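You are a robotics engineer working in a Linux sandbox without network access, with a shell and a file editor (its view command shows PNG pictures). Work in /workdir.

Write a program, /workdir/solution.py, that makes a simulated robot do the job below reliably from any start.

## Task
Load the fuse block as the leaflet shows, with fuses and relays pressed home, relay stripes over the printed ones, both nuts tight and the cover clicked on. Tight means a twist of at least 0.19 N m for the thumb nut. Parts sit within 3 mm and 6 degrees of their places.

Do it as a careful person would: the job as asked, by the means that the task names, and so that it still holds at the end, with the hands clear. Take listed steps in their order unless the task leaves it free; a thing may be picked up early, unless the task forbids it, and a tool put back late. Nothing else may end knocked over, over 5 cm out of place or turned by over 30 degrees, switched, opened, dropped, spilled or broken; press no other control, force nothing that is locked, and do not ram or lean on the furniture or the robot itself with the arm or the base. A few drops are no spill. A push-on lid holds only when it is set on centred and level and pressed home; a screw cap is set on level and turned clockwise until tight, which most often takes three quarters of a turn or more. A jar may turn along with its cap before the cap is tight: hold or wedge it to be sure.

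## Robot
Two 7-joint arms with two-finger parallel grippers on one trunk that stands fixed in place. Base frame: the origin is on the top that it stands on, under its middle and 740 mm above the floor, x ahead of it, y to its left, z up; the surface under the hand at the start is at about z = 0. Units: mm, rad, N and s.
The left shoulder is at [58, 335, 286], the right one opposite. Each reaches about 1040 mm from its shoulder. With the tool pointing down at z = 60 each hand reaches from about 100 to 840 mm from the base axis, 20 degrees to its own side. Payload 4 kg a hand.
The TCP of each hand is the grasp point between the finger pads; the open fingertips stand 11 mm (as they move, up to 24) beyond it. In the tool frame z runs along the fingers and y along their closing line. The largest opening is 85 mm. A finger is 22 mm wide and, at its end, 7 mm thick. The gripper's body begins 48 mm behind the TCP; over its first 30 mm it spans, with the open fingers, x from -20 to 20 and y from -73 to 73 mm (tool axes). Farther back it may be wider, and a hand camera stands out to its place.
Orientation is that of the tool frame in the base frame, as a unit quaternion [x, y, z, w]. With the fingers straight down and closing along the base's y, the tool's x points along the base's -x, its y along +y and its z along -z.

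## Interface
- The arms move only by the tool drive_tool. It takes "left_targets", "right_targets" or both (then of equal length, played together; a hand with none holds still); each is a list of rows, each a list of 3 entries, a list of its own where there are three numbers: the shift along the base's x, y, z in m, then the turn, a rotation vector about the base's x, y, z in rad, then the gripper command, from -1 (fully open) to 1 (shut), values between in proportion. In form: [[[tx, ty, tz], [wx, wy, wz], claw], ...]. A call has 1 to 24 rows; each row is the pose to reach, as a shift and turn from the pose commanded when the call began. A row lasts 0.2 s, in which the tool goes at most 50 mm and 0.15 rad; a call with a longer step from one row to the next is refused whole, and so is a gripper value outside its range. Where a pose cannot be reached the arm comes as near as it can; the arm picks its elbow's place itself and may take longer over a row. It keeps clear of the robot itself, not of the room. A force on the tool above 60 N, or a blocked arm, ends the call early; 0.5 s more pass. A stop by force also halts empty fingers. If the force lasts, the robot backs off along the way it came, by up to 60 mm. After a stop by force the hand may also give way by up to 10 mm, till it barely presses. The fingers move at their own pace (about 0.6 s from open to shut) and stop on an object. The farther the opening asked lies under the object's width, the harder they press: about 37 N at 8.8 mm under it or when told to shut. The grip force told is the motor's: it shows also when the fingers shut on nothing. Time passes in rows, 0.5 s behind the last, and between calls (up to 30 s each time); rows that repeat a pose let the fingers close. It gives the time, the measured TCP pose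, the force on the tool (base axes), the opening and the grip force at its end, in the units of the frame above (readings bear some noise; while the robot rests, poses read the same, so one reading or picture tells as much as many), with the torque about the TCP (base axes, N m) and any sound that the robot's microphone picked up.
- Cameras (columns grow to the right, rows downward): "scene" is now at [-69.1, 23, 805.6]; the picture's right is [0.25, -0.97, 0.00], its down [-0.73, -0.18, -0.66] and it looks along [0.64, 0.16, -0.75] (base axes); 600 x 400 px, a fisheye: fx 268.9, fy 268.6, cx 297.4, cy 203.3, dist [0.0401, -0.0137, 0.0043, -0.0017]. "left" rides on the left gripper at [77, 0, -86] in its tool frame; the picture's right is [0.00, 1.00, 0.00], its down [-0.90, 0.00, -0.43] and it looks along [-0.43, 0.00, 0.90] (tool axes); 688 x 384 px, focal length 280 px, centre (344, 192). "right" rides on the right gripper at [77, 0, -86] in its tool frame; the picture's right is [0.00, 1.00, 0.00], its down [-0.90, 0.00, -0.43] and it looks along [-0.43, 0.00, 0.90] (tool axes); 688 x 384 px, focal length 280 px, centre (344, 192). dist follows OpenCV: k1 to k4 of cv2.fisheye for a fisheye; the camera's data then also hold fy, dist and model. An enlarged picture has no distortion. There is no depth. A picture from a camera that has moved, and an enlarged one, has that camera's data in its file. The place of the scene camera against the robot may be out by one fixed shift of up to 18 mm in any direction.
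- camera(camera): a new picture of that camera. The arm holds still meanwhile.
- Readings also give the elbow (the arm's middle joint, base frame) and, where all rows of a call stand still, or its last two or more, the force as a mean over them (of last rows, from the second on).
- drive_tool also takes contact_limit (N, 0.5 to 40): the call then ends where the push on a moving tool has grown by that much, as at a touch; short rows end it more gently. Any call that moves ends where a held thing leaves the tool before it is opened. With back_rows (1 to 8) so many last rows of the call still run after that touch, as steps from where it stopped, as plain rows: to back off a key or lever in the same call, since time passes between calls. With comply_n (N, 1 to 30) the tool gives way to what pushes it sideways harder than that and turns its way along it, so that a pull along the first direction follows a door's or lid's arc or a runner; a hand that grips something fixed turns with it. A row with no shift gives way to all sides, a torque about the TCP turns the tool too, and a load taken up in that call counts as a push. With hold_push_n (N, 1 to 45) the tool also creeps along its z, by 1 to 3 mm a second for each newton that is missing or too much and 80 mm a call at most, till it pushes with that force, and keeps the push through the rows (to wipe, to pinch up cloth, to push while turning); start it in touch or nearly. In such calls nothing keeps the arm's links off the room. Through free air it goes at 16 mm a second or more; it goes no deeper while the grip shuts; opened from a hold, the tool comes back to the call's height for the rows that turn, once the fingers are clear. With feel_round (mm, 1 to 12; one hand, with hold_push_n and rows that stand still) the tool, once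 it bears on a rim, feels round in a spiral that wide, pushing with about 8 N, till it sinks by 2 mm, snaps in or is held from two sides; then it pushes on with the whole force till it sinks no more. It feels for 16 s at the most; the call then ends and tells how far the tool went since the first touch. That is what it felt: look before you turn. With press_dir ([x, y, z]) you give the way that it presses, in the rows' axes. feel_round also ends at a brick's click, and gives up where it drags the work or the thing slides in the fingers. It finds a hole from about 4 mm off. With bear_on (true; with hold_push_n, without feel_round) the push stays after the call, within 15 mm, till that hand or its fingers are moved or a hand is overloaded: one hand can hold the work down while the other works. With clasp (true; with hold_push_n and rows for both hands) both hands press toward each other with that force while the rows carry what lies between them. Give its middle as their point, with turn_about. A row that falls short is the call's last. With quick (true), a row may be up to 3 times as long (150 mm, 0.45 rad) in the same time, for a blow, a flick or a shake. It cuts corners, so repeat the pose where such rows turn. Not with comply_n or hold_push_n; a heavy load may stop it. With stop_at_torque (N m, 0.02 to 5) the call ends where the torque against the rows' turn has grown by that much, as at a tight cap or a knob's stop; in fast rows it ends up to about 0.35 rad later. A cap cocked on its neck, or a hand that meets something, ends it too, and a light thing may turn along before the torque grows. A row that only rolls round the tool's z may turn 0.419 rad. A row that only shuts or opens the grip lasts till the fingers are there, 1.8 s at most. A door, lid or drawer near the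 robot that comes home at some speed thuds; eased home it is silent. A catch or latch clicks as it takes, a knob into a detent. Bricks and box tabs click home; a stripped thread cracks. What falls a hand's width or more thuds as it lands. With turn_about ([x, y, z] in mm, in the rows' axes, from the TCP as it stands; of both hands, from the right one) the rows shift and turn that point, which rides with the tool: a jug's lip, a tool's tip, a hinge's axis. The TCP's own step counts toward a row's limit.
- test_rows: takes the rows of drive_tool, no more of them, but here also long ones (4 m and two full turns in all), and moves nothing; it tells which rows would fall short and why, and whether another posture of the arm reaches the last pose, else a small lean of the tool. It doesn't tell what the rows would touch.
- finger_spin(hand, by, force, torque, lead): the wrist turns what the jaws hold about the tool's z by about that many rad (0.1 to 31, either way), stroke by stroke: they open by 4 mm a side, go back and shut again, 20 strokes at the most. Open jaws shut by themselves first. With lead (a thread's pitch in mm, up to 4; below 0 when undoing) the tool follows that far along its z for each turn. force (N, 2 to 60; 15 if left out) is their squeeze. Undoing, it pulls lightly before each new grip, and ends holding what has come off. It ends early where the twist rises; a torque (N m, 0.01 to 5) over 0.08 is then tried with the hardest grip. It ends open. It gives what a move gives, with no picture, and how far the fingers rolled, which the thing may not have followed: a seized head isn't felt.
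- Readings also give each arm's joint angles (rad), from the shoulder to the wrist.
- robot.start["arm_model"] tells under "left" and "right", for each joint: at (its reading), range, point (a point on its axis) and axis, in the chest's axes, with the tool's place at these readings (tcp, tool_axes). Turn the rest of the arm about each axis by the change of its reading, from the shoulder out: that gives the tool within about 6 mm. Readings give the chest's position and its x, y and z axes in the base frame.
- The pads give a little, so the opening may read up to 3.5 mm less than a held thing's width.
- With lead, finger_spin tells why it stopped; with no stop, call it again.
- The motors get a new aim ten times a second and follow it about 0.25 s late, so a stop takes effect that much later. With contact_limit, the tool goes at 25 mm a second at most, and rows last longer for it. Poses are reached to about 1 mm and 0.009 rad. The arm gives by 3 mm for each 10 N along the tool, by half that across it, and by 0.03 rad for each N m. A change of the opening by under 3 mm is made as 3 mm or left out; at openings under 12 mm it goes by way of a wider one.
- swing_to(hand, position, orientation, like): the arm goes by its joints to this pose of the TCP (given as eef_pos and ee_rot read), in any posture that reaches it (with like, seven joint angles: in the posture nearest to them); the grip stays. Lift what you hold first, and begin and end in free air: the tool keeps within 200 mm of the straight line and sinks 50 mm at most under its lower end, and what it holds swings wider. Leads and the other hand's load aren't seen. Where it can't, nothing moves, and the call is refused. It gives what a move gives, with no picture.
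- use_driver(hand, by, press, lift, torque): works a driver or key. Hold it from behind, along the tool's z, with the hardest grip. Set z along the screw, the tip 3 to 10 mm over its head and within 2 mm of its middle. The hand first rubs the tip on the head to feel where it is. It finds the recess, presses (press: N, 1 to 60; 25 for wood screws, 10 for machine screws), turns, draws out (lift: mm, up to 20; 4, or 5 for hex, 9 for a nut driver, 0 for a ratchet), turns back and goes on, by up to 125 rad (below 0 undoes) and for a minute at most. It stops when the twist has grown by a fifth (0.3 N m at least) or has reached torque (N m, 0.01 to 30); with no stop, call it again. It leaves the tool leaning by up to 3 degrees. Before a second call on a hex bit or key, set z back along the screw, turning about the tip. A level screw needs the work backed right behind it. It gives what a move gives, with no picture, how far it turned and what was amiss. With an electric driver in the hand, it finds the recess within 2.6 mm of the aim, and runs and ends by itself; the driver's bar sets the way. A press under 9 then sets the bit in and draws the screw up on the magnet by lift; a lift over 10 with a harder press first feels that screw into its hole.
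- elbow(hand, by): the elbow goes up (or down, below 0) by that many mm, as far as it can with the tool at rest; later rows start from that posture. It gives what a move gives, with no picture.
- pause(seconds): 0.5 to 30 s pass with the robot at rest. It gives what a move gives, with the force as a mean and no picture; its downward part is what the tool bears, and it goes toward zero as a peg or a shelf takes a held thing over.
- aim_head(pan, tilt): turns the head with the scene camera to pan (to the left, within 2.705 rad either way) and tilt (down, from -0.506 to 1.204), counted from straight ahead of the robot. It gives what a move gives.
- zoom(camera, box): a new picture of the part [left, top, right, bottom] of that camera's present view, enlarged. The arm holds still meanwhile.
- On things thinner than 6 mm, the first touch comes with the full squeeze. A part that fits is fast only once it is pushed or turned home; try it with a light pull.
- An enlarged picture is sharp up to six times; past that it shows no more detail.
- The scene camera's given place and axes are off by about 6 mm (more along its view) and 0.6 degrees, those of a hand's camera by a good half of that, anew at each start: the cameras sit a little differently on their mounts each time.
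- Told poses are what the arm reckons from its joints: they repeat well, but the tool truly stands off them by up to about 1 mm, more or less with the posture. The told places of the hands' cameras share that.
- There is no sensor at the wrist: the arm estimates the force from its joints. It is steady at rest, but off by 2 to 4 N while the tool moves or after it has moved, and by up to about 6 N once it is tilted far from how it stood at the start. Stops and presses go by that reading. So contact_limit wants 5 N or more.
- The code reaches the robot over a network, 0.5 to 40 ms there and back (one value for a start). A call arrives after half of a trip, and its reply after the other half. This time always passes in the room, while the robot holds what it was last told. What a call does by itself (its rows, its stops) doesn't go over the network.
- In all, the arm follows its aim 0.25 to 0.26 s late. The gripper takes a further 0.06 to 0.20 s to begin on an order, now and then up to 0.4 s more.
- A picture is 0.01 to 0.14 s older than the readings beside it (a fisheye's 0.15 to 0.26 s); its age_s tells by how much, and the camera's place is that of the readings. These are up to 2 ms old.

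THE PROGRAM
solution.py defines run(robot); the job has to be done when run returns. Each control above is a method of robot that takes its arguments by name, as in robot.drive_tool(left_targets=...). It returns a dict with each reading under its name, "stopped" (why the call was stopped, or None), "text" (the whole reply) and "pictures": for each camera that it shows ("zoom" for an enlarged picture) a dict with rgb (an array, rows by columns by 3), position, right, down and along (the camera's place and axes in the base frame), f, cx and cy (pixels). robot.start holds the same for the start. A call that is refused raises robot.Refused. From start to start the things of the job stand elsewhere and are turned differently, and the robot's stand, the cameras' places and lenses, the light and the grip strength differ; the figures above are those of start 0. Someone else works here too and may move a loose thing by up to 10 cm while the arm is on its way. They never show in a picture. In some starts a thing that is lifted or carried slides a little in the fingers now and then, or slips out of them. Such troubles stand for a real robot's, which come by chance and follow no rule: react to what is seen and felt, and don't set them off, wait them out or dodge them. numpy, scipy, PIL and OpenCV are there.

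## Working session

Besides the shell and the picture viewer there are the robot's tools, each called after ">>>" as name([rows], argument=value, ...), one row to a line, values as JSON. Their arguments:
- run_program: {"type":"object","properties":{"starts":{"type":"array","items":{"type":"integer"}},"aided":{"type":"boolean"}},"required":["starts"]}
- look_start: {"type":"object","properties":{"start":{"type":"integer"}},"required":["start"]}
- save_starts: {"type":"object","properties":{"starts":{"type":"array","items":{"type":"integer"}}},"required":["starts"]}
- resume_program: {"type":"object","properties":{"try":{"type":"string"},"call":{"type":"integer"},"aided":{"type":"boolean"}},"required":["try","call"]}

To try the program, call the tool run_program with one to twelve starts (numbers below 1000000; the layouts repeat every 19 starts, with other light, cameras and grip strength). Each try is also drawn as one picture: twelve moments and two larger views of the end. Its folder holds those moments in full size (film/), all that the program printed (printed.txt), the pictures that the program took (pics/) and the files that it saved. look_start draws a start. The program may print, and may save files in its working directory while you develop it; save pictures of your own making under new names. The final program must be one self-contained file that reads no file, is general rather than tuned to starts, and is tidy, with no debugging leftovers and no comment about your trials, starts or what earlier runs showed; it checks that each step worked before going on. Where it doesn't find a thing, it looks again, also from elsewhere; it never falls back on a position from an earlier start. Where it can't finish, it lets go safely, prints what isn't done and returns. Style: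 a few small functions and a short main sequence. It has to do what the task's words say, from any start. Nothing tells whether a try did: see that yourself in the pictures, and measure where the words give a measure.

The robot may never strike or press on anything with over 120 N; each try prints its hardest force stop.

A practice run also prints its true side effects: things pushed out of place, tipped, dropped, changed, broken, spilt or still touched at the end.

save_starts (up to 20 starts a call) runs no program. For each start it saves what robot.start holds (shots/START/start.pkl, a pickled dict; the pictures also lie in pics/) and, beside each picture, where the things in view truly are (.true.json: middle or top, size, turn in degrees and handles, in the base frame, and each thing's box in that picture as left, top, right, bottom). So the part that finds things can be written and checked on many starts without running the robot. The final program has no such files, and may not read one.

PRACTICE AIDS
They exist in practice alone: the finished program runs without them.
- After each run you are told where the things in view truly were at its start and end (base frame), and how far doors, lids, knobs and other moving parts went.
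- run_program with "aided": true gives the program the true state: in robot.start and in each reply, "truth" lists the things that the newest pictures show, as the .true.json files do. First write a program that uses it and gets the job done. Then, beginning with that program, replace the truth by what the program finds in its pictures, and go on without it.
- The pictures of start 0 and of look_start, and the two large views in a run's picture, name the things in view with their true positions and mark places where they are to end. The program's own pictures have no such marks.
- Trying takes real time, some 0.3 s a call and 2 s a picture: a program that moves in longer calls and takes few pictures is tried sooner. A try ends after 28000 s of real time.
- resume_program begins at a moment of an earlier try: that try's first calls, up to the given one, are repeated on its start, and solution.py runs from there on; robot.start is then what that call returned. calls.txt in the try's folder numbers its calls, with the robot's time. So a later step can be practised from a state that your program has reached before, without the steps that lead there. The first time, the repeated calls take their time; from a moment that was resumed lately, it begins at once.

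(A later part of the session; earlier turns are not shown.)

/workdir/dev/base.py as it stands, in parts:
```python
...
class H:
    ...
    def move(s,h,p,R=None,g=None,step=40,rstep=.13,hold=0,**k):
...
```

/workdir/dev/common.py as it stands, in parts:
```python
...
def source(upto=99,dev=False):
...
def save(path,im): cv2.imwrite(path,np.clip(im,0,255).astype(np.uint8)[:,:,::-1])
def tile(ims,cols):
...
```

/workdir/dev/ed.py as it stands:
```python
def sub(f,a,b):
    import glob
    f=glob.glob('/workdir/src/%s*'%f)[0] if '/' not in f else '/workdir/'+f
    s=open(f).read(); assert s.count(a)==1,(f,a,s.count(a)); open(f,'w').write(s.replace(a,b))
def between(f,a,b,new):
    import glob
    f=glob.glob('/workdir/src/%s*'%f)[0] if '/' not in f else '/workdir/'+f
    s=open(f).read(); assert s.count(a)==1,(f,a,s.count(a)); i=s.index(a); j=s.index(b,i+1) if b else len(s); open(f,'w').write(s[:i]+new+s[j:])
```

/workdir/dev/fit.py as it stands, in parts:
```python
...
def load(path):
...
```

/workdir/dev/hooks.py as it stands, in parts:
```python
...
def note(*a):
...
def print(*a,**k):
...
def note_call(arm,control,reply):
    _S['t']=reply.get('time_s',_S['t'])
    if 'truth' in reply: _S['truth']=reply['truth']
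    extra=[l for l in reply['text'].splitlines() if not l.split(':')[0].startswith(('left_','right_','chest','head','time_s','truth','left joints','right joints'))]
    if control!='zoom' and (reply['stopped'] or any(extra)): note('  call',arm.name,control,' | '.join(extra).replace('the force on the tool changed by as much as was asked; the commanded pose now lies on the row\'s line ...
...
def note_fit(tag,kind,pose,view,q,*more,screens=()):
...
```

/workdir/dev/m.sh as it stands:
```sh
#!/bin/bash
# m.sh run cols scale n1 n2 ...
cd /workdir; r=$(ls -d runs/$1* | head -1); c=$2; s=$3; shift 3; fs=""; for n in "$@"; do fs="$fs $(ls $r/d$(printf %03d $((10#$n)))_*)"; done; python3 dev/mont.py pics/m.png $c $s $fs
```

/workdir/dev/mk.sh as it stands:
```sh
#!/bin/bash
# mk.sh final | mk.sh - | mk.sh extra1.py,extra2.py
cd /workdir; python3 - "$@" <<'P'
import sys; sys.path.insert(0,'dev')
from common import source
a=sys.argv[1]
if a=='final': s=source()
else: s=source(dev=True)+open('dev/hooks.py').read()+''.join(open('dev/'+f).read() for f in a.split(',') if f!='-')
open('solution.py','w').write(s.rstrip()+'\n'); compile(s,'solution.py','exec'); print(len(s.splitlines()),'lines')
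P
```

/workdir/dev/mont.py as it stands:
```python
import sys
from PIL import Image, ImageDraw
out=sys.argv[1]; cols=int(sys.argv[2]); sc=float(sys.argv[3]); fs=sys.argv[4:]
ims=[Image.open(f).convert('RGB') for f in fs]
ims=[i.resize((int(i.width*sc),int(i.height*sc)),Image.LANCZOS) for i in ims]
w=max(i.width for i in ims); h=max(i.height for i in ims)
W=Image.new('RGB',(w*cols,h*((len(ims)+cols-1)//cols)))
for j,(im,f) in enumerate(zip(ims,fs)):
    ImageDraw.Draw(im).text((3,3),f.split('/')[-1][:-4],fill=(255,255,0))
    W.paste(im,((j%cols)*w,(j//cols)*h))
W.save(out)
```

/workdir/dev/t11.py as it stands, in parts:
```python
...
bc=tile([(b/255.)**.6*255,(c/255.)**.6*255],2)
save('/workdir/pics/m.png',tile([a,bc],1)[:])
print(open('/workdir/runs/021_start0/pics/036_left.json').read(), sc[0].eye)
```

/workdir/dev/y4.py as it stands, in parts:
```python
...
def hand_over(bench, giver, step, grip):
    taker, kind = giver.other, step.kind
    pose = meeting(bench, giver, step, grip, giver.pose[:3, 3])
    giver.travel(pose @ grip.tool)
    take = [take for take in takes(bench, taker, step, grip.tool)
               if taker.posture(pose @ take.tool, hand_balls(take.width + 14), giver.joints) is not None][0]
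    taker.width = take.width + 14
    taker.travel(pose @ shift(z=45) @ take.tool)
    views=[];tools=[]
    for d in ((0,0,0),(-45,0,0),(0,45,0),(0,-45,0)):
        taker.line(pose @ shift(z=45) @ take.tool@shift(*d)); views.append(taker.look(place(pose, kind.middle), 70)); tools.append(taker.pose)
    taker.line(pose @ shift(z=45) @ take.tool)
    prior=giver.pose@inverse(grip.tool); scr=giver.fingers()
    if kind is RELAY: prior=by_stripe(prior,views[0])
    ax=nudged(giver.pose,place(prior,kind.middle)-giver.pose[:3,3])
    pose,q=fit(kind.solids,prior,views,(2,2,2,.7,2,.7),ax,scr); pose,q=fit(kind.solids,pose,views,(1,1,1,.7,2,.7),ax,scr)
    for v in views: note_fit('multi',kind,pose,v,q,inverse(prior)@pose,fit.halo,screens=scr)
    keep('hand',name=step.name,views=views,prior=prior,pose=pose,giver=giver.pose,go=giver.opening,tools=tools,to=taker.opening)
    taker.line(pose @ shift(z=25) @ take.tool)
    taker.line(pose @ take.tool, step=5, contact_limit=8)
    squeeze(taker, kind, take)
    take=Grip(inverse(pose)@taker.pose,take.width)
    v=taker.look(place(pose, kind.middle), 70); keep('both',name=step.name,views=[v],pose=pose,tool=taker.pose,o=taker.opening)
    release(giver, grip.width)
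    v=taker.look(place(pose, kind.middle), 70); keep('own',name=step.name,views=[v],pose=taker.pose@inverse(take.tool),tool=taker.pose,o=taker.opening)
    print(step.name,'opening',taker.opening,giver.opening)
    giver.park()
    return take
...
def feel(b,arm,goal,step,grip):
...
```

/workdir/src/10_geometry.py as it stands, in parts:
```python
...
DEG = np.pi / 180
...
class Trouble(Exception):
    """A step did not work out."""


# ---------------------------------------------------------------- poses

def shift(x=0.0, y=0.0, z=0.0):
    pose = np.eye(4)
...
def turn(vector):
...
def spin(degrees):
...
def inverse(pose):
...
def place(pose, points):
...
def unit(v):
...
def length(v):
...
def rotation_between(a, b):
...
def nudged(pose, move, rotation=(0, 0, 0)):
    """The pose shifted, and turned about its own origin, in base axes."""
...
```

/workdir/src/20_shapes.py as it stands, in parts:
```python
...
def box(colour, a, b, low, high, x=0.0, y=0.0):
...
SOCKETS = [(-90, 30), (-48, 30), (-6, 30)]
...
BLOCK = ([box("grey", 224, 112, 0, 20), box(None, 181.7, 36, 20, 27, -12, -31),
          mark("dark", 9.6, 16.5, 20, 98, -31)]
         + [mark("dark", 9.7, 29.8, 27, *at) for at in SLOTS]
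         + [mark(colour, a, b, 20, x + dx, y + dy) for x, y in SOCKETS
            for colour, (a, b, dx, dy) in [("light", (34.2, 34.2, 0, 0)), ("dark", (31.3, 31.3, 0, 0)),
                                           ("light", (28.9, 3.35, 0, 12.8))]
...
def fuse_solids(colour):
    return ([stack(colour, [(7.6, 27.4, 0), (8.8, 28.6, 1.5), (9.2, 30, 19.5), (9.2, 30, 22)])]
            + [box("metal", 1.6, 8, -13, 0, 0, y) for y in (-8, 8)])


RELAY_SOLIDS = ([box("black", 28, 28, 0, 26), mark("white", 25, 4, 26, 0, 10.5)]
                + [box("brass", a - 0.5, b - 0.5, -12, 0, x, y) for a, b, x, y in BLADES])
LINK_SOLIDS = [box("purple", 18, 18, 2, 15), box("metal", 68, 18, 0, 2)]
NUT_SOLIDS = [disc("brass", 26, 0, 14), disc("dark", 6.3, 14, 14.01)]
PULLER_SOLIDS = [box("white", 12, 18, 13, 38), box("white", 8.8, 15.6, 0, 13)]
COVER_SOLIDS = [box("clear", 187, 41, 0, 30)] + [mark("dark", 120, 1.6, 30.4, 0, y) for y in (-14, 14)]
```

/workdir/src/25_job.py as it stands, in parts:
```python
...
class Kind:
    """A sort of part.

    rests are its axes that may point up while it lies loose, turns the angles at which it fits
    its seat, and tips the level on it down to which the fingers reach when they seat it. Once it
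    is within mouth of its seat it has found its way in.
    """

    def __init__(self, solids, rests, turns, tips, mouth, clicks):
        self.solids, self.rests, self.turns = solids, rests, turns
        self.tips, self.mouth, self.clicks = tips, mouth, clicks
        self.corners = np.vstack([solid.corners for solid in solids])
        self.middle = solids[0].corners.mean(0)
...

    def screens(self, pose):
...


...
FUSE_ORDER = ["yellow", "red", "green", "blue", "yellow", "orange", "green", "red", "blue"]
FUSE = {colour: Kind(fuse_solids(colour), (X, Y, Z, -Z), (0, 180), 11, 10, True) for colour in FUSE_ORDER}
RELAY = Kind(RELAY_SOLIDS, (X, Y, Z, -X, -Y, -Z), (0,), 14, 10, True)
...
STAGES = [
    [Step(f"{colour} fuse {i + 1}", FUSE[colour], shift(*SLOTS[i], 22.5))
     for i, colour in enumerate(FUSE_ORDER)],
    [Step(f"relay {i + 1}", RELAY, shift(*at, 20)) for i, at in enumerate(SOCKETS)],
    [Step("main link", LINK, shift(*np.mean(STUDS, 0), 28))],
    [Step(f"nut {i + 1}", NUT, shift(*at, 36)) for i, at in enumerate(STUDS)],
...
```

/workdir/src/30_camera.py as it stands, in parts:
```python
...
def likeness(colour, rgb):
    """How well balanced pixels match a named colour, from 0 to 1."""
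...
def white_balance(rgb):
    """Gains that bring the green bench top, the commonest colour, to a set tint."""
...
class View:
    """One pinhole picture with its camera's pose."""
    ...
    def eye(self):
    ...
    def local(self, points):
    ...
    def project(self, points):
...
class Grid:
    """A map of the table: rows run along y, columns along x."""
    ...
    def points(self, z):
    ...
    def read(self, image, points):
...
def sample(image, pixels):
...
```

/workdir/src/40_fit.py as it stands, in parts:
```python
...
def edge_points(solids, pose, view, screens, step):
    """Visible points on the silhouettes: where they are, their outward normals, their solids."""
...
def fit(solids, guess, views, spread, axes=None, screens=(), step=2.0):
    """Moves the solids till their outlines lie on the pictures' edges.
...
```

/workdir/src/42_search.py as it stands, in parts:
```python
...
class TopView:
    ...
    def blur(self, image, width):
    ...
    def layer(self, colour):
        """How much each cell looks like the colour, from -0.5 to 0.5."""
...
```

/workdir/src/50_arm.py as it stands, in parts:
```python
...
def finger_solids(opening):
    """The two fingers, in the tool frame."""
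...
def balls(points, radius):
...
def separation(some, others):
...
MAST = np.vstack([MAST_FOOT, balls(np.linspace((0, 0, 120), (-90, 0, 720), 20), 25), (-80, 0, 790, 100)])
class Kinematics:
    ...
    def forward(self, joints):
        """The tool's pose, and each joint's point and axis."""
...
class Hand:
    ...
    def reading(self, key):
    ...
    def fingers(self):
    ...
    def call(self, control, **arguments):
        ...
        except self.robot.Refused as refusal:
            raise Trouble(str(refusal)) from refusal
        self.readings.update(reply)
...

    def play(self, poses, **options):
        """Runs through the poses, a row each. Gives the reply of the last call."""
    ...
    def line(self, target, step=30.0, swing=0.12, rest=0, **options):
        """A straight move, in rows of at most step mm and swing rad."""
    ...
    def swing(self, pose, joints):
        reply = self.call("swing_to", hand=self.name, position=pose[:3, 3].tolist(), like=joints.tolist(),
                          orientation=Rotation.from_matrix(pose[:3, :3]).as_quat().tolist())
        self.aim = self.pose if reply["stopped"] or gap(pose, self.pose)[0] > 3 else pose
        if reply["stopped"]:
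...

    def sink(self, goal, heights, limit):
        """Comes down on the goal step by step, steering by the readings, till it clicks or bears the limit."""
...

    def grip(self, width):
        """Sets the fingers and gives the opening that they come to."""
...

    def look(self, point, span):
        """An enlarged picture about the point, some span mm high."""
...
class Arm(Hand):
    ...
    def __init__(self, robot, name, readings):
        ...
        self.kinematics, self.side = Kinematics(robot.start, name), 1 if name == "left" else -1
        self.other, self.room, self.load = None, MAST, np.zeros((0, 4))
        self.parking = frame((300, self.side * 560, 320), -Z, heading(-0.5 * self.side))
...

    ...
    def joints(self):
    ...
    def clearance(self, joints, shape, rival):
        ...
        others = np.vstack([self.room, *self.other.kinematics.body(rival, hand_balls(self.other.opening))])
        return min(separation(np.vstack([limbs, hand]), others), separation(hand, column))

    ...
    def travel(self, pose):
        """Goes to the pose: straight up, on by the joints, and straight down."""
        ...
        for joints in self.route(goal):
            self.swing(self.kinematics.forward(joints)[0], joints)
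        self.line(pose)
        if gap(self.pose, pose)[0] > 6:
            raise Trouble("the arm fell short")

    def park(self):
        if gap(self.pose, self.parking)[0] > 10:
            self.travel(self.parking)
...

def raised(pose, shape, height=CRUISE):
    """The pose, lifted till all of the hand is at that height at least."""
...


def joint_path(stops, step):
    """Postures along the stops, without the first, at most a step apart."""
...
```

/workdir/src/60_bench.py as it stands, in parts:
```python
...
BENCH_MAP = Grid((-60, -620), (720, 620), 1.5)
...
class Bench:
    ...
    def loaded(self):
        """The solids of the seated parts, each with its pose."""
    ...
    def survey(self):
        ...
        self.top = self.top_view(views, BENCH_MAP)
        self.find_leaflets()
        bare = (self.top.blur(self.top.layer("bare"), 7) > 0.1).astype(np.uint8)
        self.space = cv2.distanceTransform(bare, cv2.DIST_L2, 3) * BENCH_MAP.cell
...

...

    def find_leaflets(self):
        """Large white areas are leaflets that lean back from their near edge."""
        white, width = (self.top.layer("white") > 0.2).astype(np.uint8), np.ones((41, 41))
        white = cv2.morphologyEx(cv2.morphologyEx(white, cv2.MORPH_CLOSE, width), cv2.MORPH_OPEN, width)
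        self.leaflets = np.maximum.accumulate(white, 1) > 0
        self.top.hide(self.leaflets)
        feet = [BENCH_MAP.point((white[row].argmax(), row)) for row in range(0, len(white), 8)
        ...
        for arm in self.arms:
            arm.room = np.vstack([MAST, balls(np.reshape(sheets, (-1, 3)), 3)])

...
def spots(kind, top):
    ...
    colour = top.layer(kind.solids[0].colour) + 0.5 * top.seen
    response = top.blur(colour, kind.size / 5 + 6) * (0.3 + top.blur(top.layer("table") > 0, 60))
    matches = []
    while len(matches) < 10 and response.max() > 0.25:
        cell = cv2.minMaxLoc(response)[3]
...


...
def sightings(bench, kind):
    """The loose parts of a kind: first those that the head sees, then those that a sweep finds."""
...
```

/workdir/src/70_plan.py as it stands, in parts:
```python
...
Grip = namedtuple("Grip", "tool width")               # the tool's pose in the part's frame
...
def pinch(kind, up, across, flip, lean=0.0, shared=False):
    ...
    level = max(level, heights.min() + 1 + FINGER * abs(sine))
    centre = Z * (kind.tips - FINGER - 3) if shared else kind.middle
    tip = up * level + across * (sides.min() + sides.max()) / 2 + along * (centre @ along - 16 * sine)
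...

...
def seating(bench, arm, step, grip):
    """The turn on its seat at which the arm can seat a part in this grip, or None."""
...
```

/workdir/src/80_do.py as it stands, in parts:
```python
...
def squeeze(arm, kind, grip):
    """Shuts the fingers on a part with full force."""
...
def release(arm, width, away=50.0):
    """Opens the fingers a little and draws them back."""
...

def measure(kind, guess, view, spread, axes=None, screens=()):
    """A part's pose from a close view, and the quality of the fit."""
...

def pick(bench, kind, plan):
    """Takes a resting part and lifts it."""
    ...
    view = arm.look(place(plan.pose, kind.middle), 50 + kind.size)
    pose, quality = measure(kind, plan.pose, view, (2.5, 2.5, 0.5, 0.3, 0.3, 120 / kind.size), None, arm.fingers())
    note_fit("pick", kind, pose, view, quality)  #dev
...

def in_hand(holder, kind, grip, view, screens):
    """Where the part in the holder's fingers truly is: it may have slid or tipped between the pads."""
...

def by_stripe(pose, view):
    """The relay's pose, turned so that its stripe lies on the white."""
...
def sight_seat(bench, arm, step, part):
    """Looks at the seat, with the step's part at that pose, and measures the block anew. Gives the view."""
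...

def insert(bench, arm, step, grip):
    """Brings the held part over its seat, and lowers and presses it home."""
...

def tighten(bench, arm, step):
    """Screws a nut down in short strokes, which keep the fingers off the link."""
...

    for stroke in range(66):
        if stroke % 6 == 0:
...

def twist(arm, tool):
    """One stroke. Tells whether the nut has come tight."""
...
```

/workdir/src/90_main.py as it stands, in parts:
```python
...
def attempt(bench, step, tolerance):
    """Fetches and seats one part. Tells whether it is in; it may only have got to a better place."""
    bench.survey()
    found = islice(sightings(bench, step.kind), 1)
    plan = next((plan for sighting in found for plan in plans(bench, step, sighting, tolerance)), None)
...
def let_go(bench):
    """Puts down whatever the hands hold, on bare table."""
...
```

```bash
cd /workdir; cat dev/common.py | head -30; cat > dev/t12.py <<'E'
import sys,pickle; sys.path.insert(0,'dev')
from common import source
exec(source(dev=True)); np.set_printoptions(precision=2,suppress=True,linewidth=200)
def V(d):
    v=View.__new__(View); v.__dict__.update(d); v.rgb=v.rgb.astype(np.float32); return v
def sh(x): return np.append(x[:3,3],np.degrees(rotation_between(np.eye(4),x))).round(1)
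D=pickle.load(open('runs/026_start0/data.pkl','rb'))
K={s.name:s.kind for st in STAGES for s in st}
if __name__=='__main__':
  for tag,d in D:
    k=K[d['name']]; vs=[V(v) for v in d['views']]
    if tag=='hand':
        print(d['name'],'multi',sh(inverse(d['prior'])@d['pose']))
        scr=[(s,d['giver']) for s in finger_solids(d['go'])]
        for v in vs:
            p,q=measure(k,d['pose'],v,(2,2,.1,.5,.5,.5),d['pose'],scr); print('   single',sh(inverse(d['pose'])@p),round(q,2),round(fit.halo,2))
    else:
        scr=[(s,d['tool']) for s in finger_solids(d['o'])]
        p,q=measure(k,d['pose'],vs[0],(2.5,1,.1,.5,2,.5),d['tool'],scr); print('  ',tag,sh(inverse(d['pose'])@p),round(q,2),round(fit.halo,2))
E
python3 dev/t12.py
```

```text
import glob, json, sys, os, time
import numpy as np, cv2
np.set_printoptions(precision=2, suppress=True, linewidth=200)
def source(upto=99,dev=False):
    s=''.join(open(f).read() for f in sorted(glob.glob('/workdir/src/*.py')) if int(os.path.basename(f)[:2])<=upto)
    return s if dev else ''.join(l for l in s.splitlines(True) if not l.rstrip().endswith('#dev'))
def pic(path):
    d=json.load(open(path[:-4]+'.json')); d['rgb']=cv2.imread(path)[:,:,::-1].copy(); return d
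def save(path,im): cv2.imwrite(path,np.clip(im,0,255).astype(np.uint8)[:,:,::-1])
def tile(ims,cols):
    h=max(i.shape[0] for i in ims); w=max(i.shape[1] for i in ims); W=np.zeros((h*((len(ims)+cols-1)//cols),w*cols,3),np.uint8)
    for j,i in enumerate(ims): W[(j//cols)*h:(j//cols)*h+i.shape[0],(j%cols)*w:(j%cols)*w+i.shape[1]]=np.clip(i,0,255)
    return W
DATA=sorted(glob.glob('/workdir/runs/011_*')+glob.glob('/workdir/runs/012_*'))
yellow fuse 1 multi [ 0.6  0.2 -2.  -0.9  1.6 -0.2]
   single [ 0.1  0.  -0.   0.1 -0.1 -0. ] 0.69 -0.62
   single [-0.1 -0.1 -0.  -0.1  0.1 -0. ] 0.92 -0.22
   single [ 0.3  0.3 -0.  -0.2 -0.   0.2] 0.56 -0.75
   single [-0.7 -0.4 -0.  -0.1  0.   0.1] 0.57 -0.6
   both [-0.   0.   0.   0.  -2.9 -0.1] 0.65 0.27
   own [ 0.2 -0.1  0.  -0.1 -2.6  0. ] 0.62 -0.07
   hover [-3.8  0.   0.   0.  -2.7 -0. ] 0.78 -0.21
   hover [-3.8  0.3  0.   0.1 -2.8 -0.1] 0.74 -0.01
relay 2 multi [ 1.2  1.3 -2.1  0.7 -1.3  0.4]
   single [ 0.1 -0.  -0.   0.3 -0.3  0.1] 0.85 -1.09
   single [-0.8  0.1 -0.   0.   0.3  0.2] 0.69 -0.43
   single [-0.3 -0.2 -0.   0.5 -0.1  0.3] 0.72 -0.57
   single [ 0.3 -0.  -0.  -0.   0.1 -0. ] 0.86 -1.8
   both [ 0.2  0.2 -0.   0.2  0.3 -0. ] 0.76 -1.31
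   own [ 0.2  0.1 -0.   0.1 -0.4 -0. ] 0.82 -1.81
   hover [-4.4 -0.3 -0.   0.3 -1.3 -0. ] 0.9 -1.84
   hover [-4.4 -0.1 -0.   0.2  0.3 -0.2] 0.86 -1.93
green fuse 3 multi [-2.  -1.1  1.7  0.8  1.7  0.9]
   single [ 0.   0.4 -0.  -0.4 -0.1 -0.1] 0.74 -0.7
   single [-0.  -0.2 -0.  -0.1  0.  -0. ] 0.91 -0.56
   single [ 0.  -0.2 -0.  -0.   0.1  0.1] 0.7 -1.18
   single [-0.4  0.6 -0.  -0.2 -0.4  0. ] 0.76 -0.79
   both [ 0.7 -0.8  0.  -0.2 -2.3  0.3] 0.68 -0.34
   own [ 1.  -0.8  0.  -0.  -2.4  0.3] 0.78 -0.49
   hover [ 1.   0.9  0.   0.1 -2.2  0.2] 0.65 -0.73
relay 1 multi [-0.3 -0.5  2.5  0.9 -0.1  0.9]
   single [-0.  -0.  -0.  -0.3 -0.   0.4] 0.72 -2.76
   single [ 0.1 -0.7 -0.   0.  -0.6  0.2] 0.63 -0.95
   single [ 0.8  0.2 -0.   0.4 -0.1  0.3] 0.77 -2.36
   single [-0.1 -0.  -0.  -0.1  0.3  0.2] 0.52 -0.74
   both [ 0.4 -1.6 -0.   0.1 -0.3  0.2] 0.54 -0.81
   own [ 0.3 -1.8 -0.   0.2 -0.6  0.2] 0.59 -0.92
   hover [-1.  -1.7 -0.   0.1 -0.4  0.2] 0.81 -2.24
```

```bash
cd /workdir; cat > dev/t13.py <<'E'
exec(open('dev/t12.py').read().split("if __name__")[0])
from common import tile,save
ims=[]
for tag,d in D:
    k=K[d['name']]; vs=[V(v) for v in d['views']]
    if d['name'] in('yellow fuse 1','green fuse 3') and tag in('hand','own') :
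        for v in vs[:3]:
            p,q=measure(k,d['pose'],v,(2,2,.1,.5,.3,.5),d['pose'])
            c=v.project(place(p,k.middle)); s=2
            M=np.array([[s,0,170-s*c[0]],[0,s,190-s*c[1]]]); im=np.ascontiguousarray(np.clip(cv2.warpAffine(v.rgb,M,(340,330),flags=cv2.INTER_CUBIC),0,255).astype(np.uint8))
            pts,_,_=edge_points(k.solids,p,v,(),2)
            for a in v.project(pts): cv2.circle(im,tuple(((M@np.append(a,1))*16).astype(int).tolist()),12,(255,0,255),-1,cv2.LINE_AA,4)
            ims.append(im)
save('pics/m.png',tile(ims,4))
E
python3 dev/t13.py
```

```text
(no output)
```

View /workdir/pics/m.png

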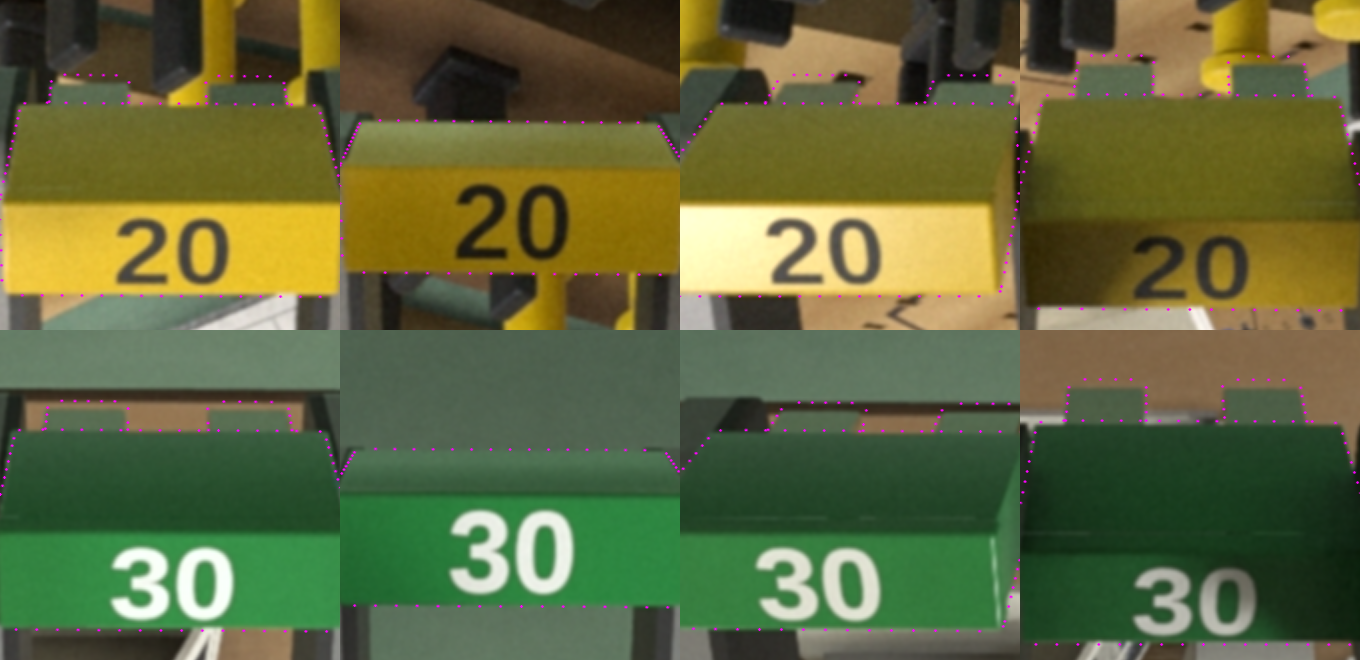

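```bash
cd /workdir; python3 - <<'E'
import json,glob,numpy as np
for s in range(19):
    T={}
    for f in glob.glob(f'shots/{s}/pics/*.true.json'):
        for t in json.load(open(f))['things']: T[(t['name'],tuple(t['centre']))]=t
    P=np.array([t['centre'] for t in T.values()]); b=[t for t in T.values() if t['name']=='fuse block'][0]
    c=[(t['centre'][:2],t['yaw']) for t in T.values() if 'cover' in t['name']]
    print(s,len(P),'x',P[:,0].min(),P[:,0].max(),'y',P[:,1].min(),P[:,1].max(),'blk',b['centre'][:2],b['yaw'],'cov',c, 'high',[(t['name'],t['centre'],t['tilt']) for t in T.values() if t['foot_top_z'][0]>0.5])
E
ls runs/026_start0/*survey* | head -2
```

```text
0 16 x 65.0 480.0 y -298.0 447.0 blk [329.0, 52.0] 91.0 cov [] high []
1 16 x 106.0 495.0 y -383.0 307.0 blk [323.0, -55.0] -88.0 cov [] high []
2 16 x 94.0 498.0 y -331.0 364.0 blk [330.0, 20.0] -90.0 cov [] high []
3 16 x 140.0 491.0 y -346.0 366.0 blk [250.0, -9.0] 88.0 cov [] high []
4 16 x 58.0 488.0 y -419.0 293.0 blk [306.0, -58.0] -88.0 cov [] high []
5 16 x 104.0 579.0 y -353.0 308.0 blk [337.0, -53.0] 90.0 cov [] high []
6 16 x 123.0 489.0 y -334.0 330.0 blk [339.0, 10.0] -94.0 cov [] high []
7 16 x 119.0 483.0 y -374.0 340.0 blk [333.0, -46.0] -91.0 cov [] high []
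8 16 x 36.0 423.0 y -335.0 377.0 blk [277.0, 38.0] -94.0 cov [] high []
9 16 x 83.0 541.0 y -472.0 164.0 blk [378.0, -208.0] 89.0 cov [] high []
10 16 x 141.0 529.0 y -166.0 432.0 blk [330.0, 120.0] -90.0 cov [] high []
11 16 x 114.0 493.0 y -386.0 346.0 blk [346.0, -49.0] -90.0 cov [] high []
12 16 x 79.0 506.0 y -265.0 392.0 blk [320.0, 46.0] -86.0 cov [] high [('green fuse', [343.0, 302.0, 26.0], 6)]
13 16 x 50.0 494.0 y -335.0 390.0 blk [291.0, -4.0] -88.0 cov [] high []
14 16 x 73.0 506.0 y -257.0 404.0 blk [338.0, 3.0] -91.0 cov [] high []
15 16 x 81.0 528.0 y -304.0 390.0 blk [198.0, 11.0] -90.0 cov [] high []
16 16 x 129.0 486.0 y -290.0 377.0 blk [345.0, 6.0] -92.0 cov [] high []
17 16 x 100.0 568.0 y -209.0 453.0 blk [323.0, 141.0] -91.0 cov [] high []
18 16 x 17.0 478.0 y -378.0 310.0 blk [295.0, -49.0] -92.0 cov [] high []
runs/026_start0/d001_survey.jpg
runs/026_start0/d002_survey.jpg
```

```bash
cd /workdir; python3 - <<'E'
import sys; sys.path.insert(0,'dev')
from common import *
ims=[cv2.resize(cv2.imread(f'shots/{s}/pics/000_scene.png')[:,60:540,::-1],(384,320)) for s in (1,2,3,5,9,12,14,17)]
save('pics/m.png',tile(ims,4))
E
```

```text
(no output)
```

View /workdir/pics/m.png

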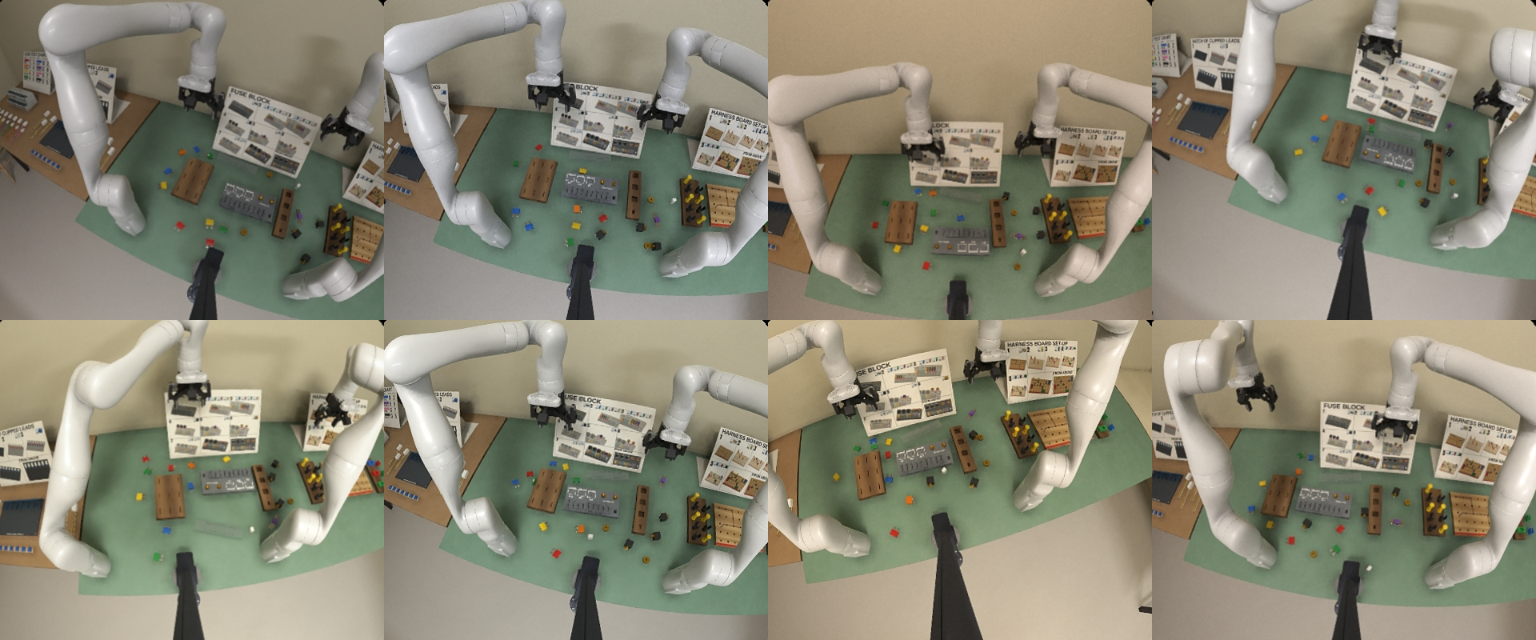

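```bash
cd /workdir; cat > dev/t14.py <<'E'
import sys,pickle; sys.path.insert(0,'dev')
from common import *
exec(source(dev=True))
ims=[]
for s in range(19):
    st=pickle.load(open(f'shots/{s}/start.pkl','rb')); p=st['pictures']['scene']
    G=Grid((-100,-700),(1000,700),4); P=G.points(0); v=View(p,white_balance(p['rgb']))
    q=v.local(P.reshape(-1,3)); th=np.arctan2(length(q[:,:2]),q[:,2]); k=p.get('dist',[.04,-.0137,.0043,-.0017]); thd=th*(1+k[0]*th**2+k[1]*th**4+k[2]*th**6+k[3]*th**8)
    px=(unit(q[:,:2])*thd[:,None]*p['f']+v.centre).reshape(*G.shape,2); im=sample(v.rgb,px)
    t=cv2.blur(likeness('table',im),(3,3))>.6
    far=np.array([P[r,np.nonzero(t[r])[0].max(),0] for r in range(len(t)) if t[r].any()])
    print(s,np.percentile(far,[50,75,90,97]))
    if s in(0,3,9,15,17,18): ims.append(np.rot90(im)[:,::-1])
save('pics/m.png',tile(ims,3))
E
python3 dev/t14.py
```

```text
0 [636.  736.  740.  938.6]
1 [704. 732. 732. 740.]
2 [716. 744. 744. 764.]
3 [616. 720. 732. 732.]
4 [672. 724. 728. 728.]
5 [724. 728. 728. 728.]
6 [702. 740. 740. 748.]
7 [524. 732. 736. 804.]
8 [584. 688. 692. 696.]
9 [708. 720. 720. 724.]
10 [570. 716. 716. 716.]
11 [592. 720. 720. 724.]
12 [656. 728. 740. 740.]
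13 [708. 736. 736. 740.]
14 [560. 720. 724. 728.]
15 [568.   702.   704.   813.36]
16 [540. 720. 728. 728.]
17 [534. 732. 732. 736.]
18 [600. 676. 680. 680.]
```

View /workdir/pics/m.png

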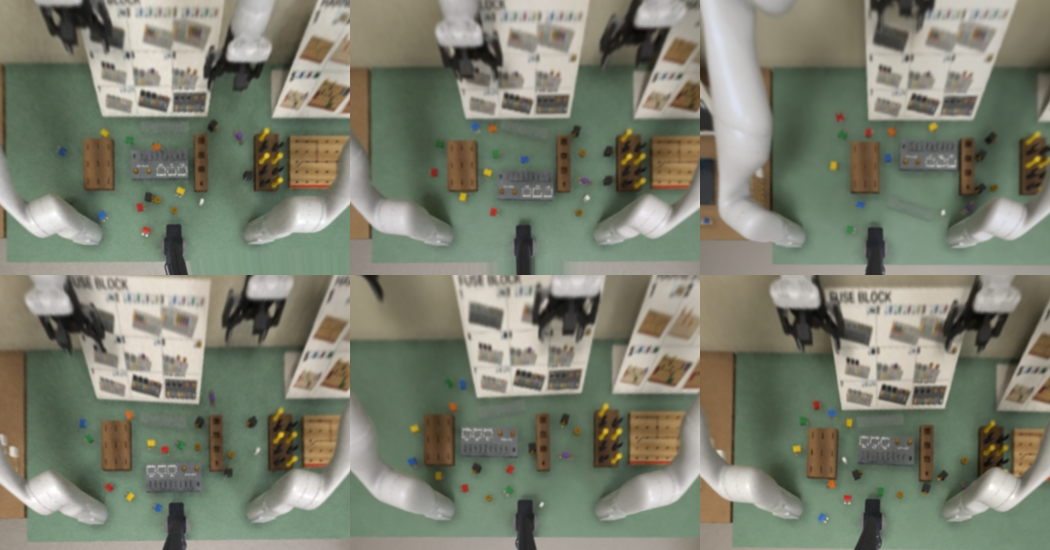

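```bash
cd /workdir; sed -n '/^\[200[1-9]|/,/^\[2060|/p' runs/024_start0/log.txt | cut -c1-110 | head -16; dev/m.sh 024 2 0.8 210 212 199 222
```

```text
[2001|2813] block d209 q 0.95 [-0.9  0.5 -1.   0.1  0.1 -0.1]
[2001|2813] seated d210 q 0.81 at [294.5 135.9  42.5] up [0. 0. 1.] [ 0.  -0.1  0.2  0.   0.   0. ]
[2003|2814] block d211 q 0.96 [ 0.2 -0.3  0.9  0.3  0.2  0. ]
[2008|2823] twist -26 0.19 0.26 [-5.5  0.4 15.1] None
[2014|2834] twist -26 0.06 -0.03 [-2.   0.2 17.1] None
[2020|2844] twist -26 0.08 0.01 [-2.8  2.  15.8] None
[2026|2855] twist -26 -0.01 0.12 [-4.   2.7 17.3] None
[2032|2865] twist -26 0.12 0.17 [-1.3  2.3 14.3] None
[2038|2876] twist -26 0.1 0.03 [-0.1  1.9 13.5] None
[2042|2879] block d212 q 0.94 [-0.3  0.   0.3  0.2  0.2 -0.2]
[2047|2888] twist -26 0.06 0.18 [-3.3  0.4 14.7] None
[2053|2897]   call left drive_tool stopped in row 15 (left hand): the torque grew by the amount asked; the com
[2053|2897] twist -25 0.09 0.28 [ 1.6 -0.2  0.6] stopped in row 15 (left hand): the torque grew by the amount 
[2054|2898] probe -28 0.49 [-4.8  0.8 15.4]
[2063|2907] survey d213 [322.8  43.    0.    0.    0.   88.1] cpu 86.64
[2063|2907] spots 578/0.78@532,-615 481/0.68@681,308 468/0.69@681,315 349/0.69@598,-138 335/0.66@595,-135 331/
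```

View /workdir/pics/m.png

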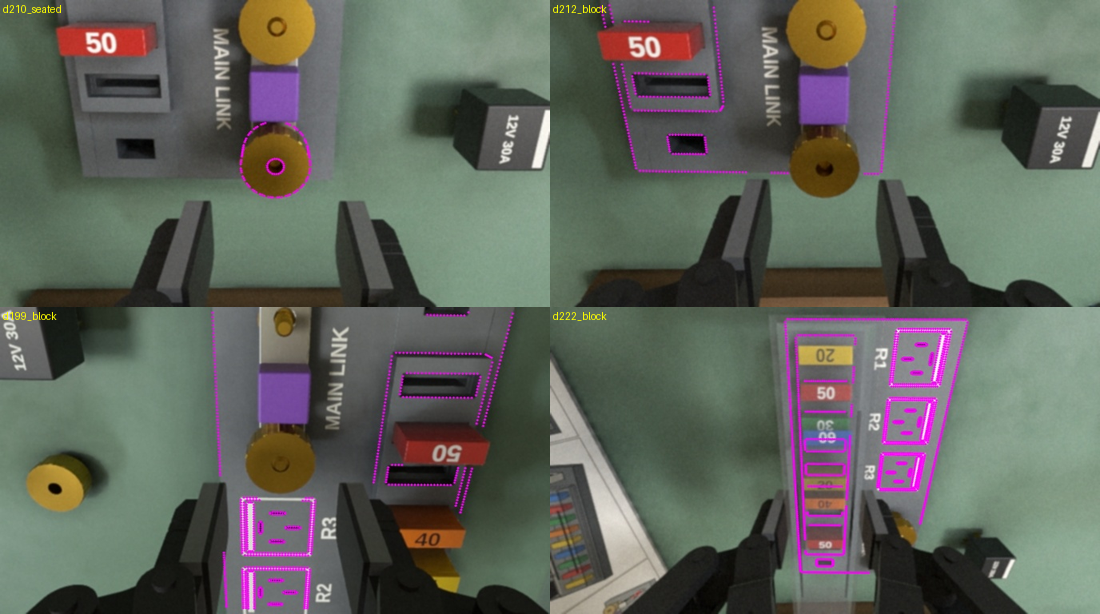

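```bash
cd /workdir; cat > /tmp/e.py <<'E'
from ed import *
sub('20','box("metal", 1.6, 8, -13, 0, 0, y)','box("metal", 0.8, 8, -12.3, 0, 0, y)')
sub('20','[box("black", 28, 28, 0, 26), mark','[box("black", 27.7, 27.7, 0.2, 25.9), mark')
between('25','    rests are its axes','        self.corners','''    rests are its axes that may point up while it lies loose, turns the angles at which it fits
    its seat, and tips the level on it down to which the fingers reach when they seat it. If it
    misses its way in, it comes to rest rim mm above its seat. press is the force that clicks it in.
    """

    def __init__(self, solids, rests, turns, tips, rim, press=0):
        self.solids, self.rests, self.turns = solids, rests, turns
        self.tips, self.rim, self.press = tips, rim, press
''')
between('25','FUSE = {','STAGES','''FUSE = {colour: Kind(fuse_solids(colour), (X, Y, Z, -Z), (0, 180), 11, 12, 26) for colour in FUSE_ORDER}
RELAY = Kind(RELAY_SOLIDS, (X, Y, Z, -X, -Y, -Z), (0,), 14, 11, 26)
LINK = Kind(LINK_SOLIDS, (Z, Y, -Z), (0, 180), 4, 17)
NUT = Kind(NUT_SOLIDS, (Z, X), (0, 90, 180, 270), 4, 9)
PULLER = Kind(PULLER_SOLIDS, (Z, X, Y, -Z), (0, 180), 24, 13)
COVER = Kind(COVER_SOLIDS, (Z,), (0, 180), 12, 7, 30)

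''')
sub('25','shift(*at, 20)) for i, at in enumerate(SOCKETS)','shift(*at, 21)) for i, at in enumerate(SOCKETS)')
sub('70','FINGER - 3)','FINGER - 4)')
# arm
between('50','    def sink(','    def grip(','''    def feel(self, force, radius):
        """Pushes along the fingers, feeling round for a way in. Tells whether something clicked."""
        reply = self.play([self.aim] * 3, hold_push_n=force, feel_round=radius)
        self.aim = self.pose
        return clicked(reply)

''')
sub('50','''def raised(pose''','''def clicked(reply):
    return any(word in line for line in reply["text"].splitlines() if "heard" in line for word in ("snap", "click"))


def raised(pose''')
sub('50','''        reply = self.call("swing_to", hand=self.name, position=pose[:3, 3].tolist(), like=joints.tolist(),
                          orientation=Rotation.from_matrix(pose[:3, :3]).as_quat().tolist())
''','''        reply = self.call("swing_to", hand=self.name, position=pose[:3, 3].tolist(), like=joints.tolist(),
                          orientation=Rotation.from_matrix(pose[:3, :3]).as_quat().tolist())
''')
sub('50','raise Trouble(str(refusal)) from refusal','raise Refusal(str(refusal)) from refusal')
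sub('10','''    """A step did not work out."""
''','''    """A step did not work out."""


class Refusal(Trouble):
    """The robot would not make a move."""
''')
sub('50','''            self.swing(self.kinematics.forward(joints)[0], joints)
''','''            try:
                self.swing(self.kinematics.forward(joints)[0], joints)
            except Refusal:
                note("swing refused")  #dev
                for between in joint_path([self.joints, joints], 0.2):
                    self.line(self.kinematics.forward(between)[0])
''')
sub('50','''        self.other, self.room, self.load = None, MAST, np.zeros((0, 4))''','''        self.other, self.room, self.wall, self.load = None, MAST, np.inf, np.zeros((0, 4))''')
sub('50','''        return min(separation(np.vstack([limbs, hand]), others), separation(hand, column))''','''        own = np.vstack([limbs, hand])
        return min(separation(own, others), separation(hand, column), self.wall - (own[:, 0] + own[:, 3]).max())''')
sub('60','''        self.find_leaflets()
''','''        self.find_furniture()
''')
sub('60','''    def find_leaflets(self):
        """Large white areas are leaflets that lean back from their near edge."""
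''','''    def find_furniture(self):
        """Large white areas are leaflets that lean back from their near edge. The table ends at a wall."""
        table = self.top.blur(self.top.layer("table"), 15) > 0.1
        wall = np.percentile((table * BENCH_MAP.points(0)[..., 0]).max(1), 90) - 10
''')
sub('60','''        self.leaflets = np.maximum.accumulate(white, 1) > 0
''','''        self.leaflets = (np.maximum.accumulate(white, 1) > 0) | (BENCH_MAP.points(0)[..., 0] > wall - 40)
        note("wall", wall)  #dev
''')
sub('60','''            arm.room = np.vstack([MAST, balls(np.reshape(sheets, (-1, 3)), 3)])''','''            arm.room, arm.wall = np.vstack([MAST, balls(np.reshape(sheets, (-1, 3)), 3)]), wall''')
sub('60','''    response = top.blur(colour, kind.size / 5 + 6) * (0.3 + top.blur(top.layer("table") > 0, 60))
''','''    response = top.blur(colour, kind.size / 5 + 6) - top.blur(colour, 3 * kind.size)
    response *= 0.3 + top.blur(top.layer("table") > 0, 60)
''')
sub('60','response.max() > 0.25','response.max() > 0.2')
# doing
between('80','def measure(','def pick(','''def measure(kind, guess, views, spread, axes=None, screens=()):
    """A part's pose from close views, and the quality of the fit."""
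    axes = shift(*place(guess, kind.middle)) @ (np.eye(4) if axes is None else nudged(axes, -axes[:3, 3]))
    pose, _ = fit(kind.solids, guess, views, spread, axes, screens)
    return fit(kind.solids, pose, views, np.array(spread) / 2, axes, screens)


''')
sub('80','measure(kind, plan.pose, view,','measure(kind, plan.pose, [view],')
between('80','def in_hand(','def by_stripe','''def in_hand(kind, tool, grip, views, screens, depth=2.5):
    """Where a held part truly is: it may have slid or tipped between the pads."""
    best = (None, -1.0)
    for tip, slide in product((0, 14, -14), (0, 6, -6)):
        guess = tool @ shift(x=slide, z=15) @ turn(Y * tip * DEG) @ shift(z=-15) @ inverse(grip.tool)
        spread = (2.5, 1.5, depth, 0.7, 70 / kind.size, 0.7)
        pose, quality = measure(kind, guess, views, spread, tool, screens)
        best = max(best, (pose, quality - 0.1 * bool(tip)), key=lambda each: each[1])
        if best[1] > 0.7:
            break
    note_fit("in hand", kind, best[0], views[0], best[1], (grip.tool @ inverse(tool) @ best[0]), screens=screens)  #dev
    if best[1] < 0.35:
        raise Trouble("the part is not where it should be in the fingers")
    return best[0]


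''')
between('80','    taker.travel(pose @ shift(z=45) @ take.tool)','    taker.line(pose @ shift(z=25)','''    taker.travel(pose @ shift(z=45) @ take.tool)
    views = [taker.look(place(pose, kind.middle), 80)]
    screens = giver.fingers() + taker.fingers()
    taker.line(taker.aim @ shift(x=-45))
    views.append(taker.look(place(pose, kind.middle), 80))
    pose = in_hand(kind, giver.pose, grip, views, screens)
    if kind is RELAY:
        pose = by_stripe(pose, views[0])
    taker.line(pose @ shift(z=45) @ take.tool)
''')
between('80','def insert(','def tighten(','''def touch_down(arm, goal, start):
    """Comes down on the goal from the start height till the part bears. Gives the height left."""
    arm.line(shift(z=start) @ goal, step=4, rest=1)
    reply = arm.line(shift(z=-3) @ goal, step=2, contact_limit=6)
    note("touch", (arm.pose - goal)[:3, 3], arm.reading("ft_force"))  #dev
    return -np.inf if clicked(reply) else (arm.pose - goal)[2, 3]


def insert(bench, arm, step, grip):
    """Brings the held part over its seat, feels it in and presses it home."""
    kind, angle = step.kind, seating(bench, arm, step, grip)
    if angle is None:
        raise Trouble("the seat is out of reach")
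    seat = step.seat @ spin(angle)
    hover = 58 - seat[2, 3] - kind.corners[:, 2].min()
    arm.travel(shift(z=hover) @ bench.block @ seat @ grip.tool)
    for _ in range(4):
        tool, screens = arm.pose, arm.fingers()
        view = sight_seat(bench, arm, step, tool @ inverse(grip.tool))
        grip = Grip(inverse(in_hand(kind, tool, grip, [view], screens, 0.8)) @ tool, grip.width)
        goal = bench.block @ seat @ grip.tool
        arm.line(shift(z=hover) @ goal)
        height = touch_down(arm, goal, min(kind.rim + 14, hover))
        if height > kind.rim - 2:
            # It rests on the rim. That tells its height in the fingers, which one picture cannot.
            grip = Grip(shift(z=min(height - kind.rim, 6)) @ grip.tool, grip.width)
            grip = Grip(inverse(in_hand(kind, tool, grip, [view], screens, 0.1)) @ tool, grip.width)
            arm.line(shift(z=4) @ arm.aim)
            goal = bench.block @ seat @ grip.tool
            height = touch_down(arm, goal, height + 4)
        if press_home(arm, kind, goal, height):
            return
        arm.line(shift(z=kind.rim + 8 - (arm.aim - goal)[2, 3]) @ arm.aim, step=3)
        arm.line(shift(z=hover) @ goal)
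    raise Trouble("the part does not go in")


def press_home(arm, kind, goal, height):
    """From a first touch, feels the part into its seat and presses it. Tells whether it went in."""
    done = height < (-10 if kind.press else kind.rim / 2 - 1)
    if not done:
        done = arm.feel(11, 4)
        note("felt", (arm.pose - goal)[:3, 3], arm.reading("ft_force"))  #dev
    if not kind.press:
        return (arm.pose - goal)[2, 3] < kind.rim / 2
    for force in (kind.press, kind.press + 8):
        if not done and (arm.pose - goal)[2, 3] < kind.rim - 2.5:
            done = arm.feel(force, 2)
            note("pressed", (arm.pose - goal)[:3, 3], arm.reading("ft_force"))  #dev
    return done or (arm.pose - goal)[2, 3] < 2


def seat_height(bench, arm, step):
    """How far above its seat the step's part is seen to sit."""
    view = sight_seat(bench, arm, step, bench.block @ step.seat)
    seat = bench.block @ step.seat
    screens = bench.loaded() + arm.fingers() + [(solid, bench.block) for solid in BLOCK[:2]]
    pose, quality = measure(step.kind, seat, [view], (0.1, 0.1, 3, 0.1, 0.1, 0.1), None, screens)
    note_fit("seated", step.kind, pose, view, quality, inverse(seat) @ pose, screens=screens)  #dev
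    if quality < 0.4:
        raise Trouble("the part is not in its seat")
    return (pose - seat)[2, 3]


def seat_part(bench, arm, step, grip):
    """Seats the held part, lets go, and checks it by sight."""
    insert(bench, arm, step, grip)
    release(arm, grip.width, 45)
    if seat_height(bench, arm, step) > 2.5:
        raise Trouble("the part is not home")
    if step.kind is NUT:
        tighten(bench, arm, step)
        if seat_height(bench, arm, step) > -4:
            raise Trouble("the nut is not down")


''')
between('80','    for stroke in range(66):','def twist(','''    tight = 0
    for stroke in range(70):
        if stroke % 6 == 0:
            arm.line(tool(0, 30))
            sight_seat(bench, arm, step, bench.block @ step.seat)
            arm.line(tool(26, 25))
        arm.line(tool(26), step=6, swing=0.14)
        squeeze(arm, NUT, grip)
        arm.line(tool(26, -6))
        tight = tight + 1 if twist(arm, lambda angle: tool(angle, -6)) else 0
        arm.line(nudged(arm.aim, (tool(0) - arm.aim)[2, 3] * Z))
        if tight == 2:
            return release(arm, grip.width, 45)
        arm.grip(grip.width + 9)
    raise Trouble("the nut does not come tight")


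''')
sub('90','islice(sightings(bench, step.kind), 1)','islice(sightings(bench, step.kind), sum(each.kind is step.kind and each not in bench.seated\n                                                    for stage in STAGES for each in stage))')
sub('dev/hooks.py',"'truth','left joints','right joints'","'truth','left joints','right joints','stops so far'")
E
PYTHONPATH=dev python3 /tmp/e.py; cat > dev/y1.py <<'E'
def complete(bench,stage):
    for step in stage:
        for tol in (15,15,40,100):
            try:
                if attempt(bench,step,tol): bench.seated.append(step); break
            except Trouble as t: print(step.name,str(t)[:70]); let_go(bench)
    return True
E
dev/mk.sh y1.py
```

```text
1514 lines
```

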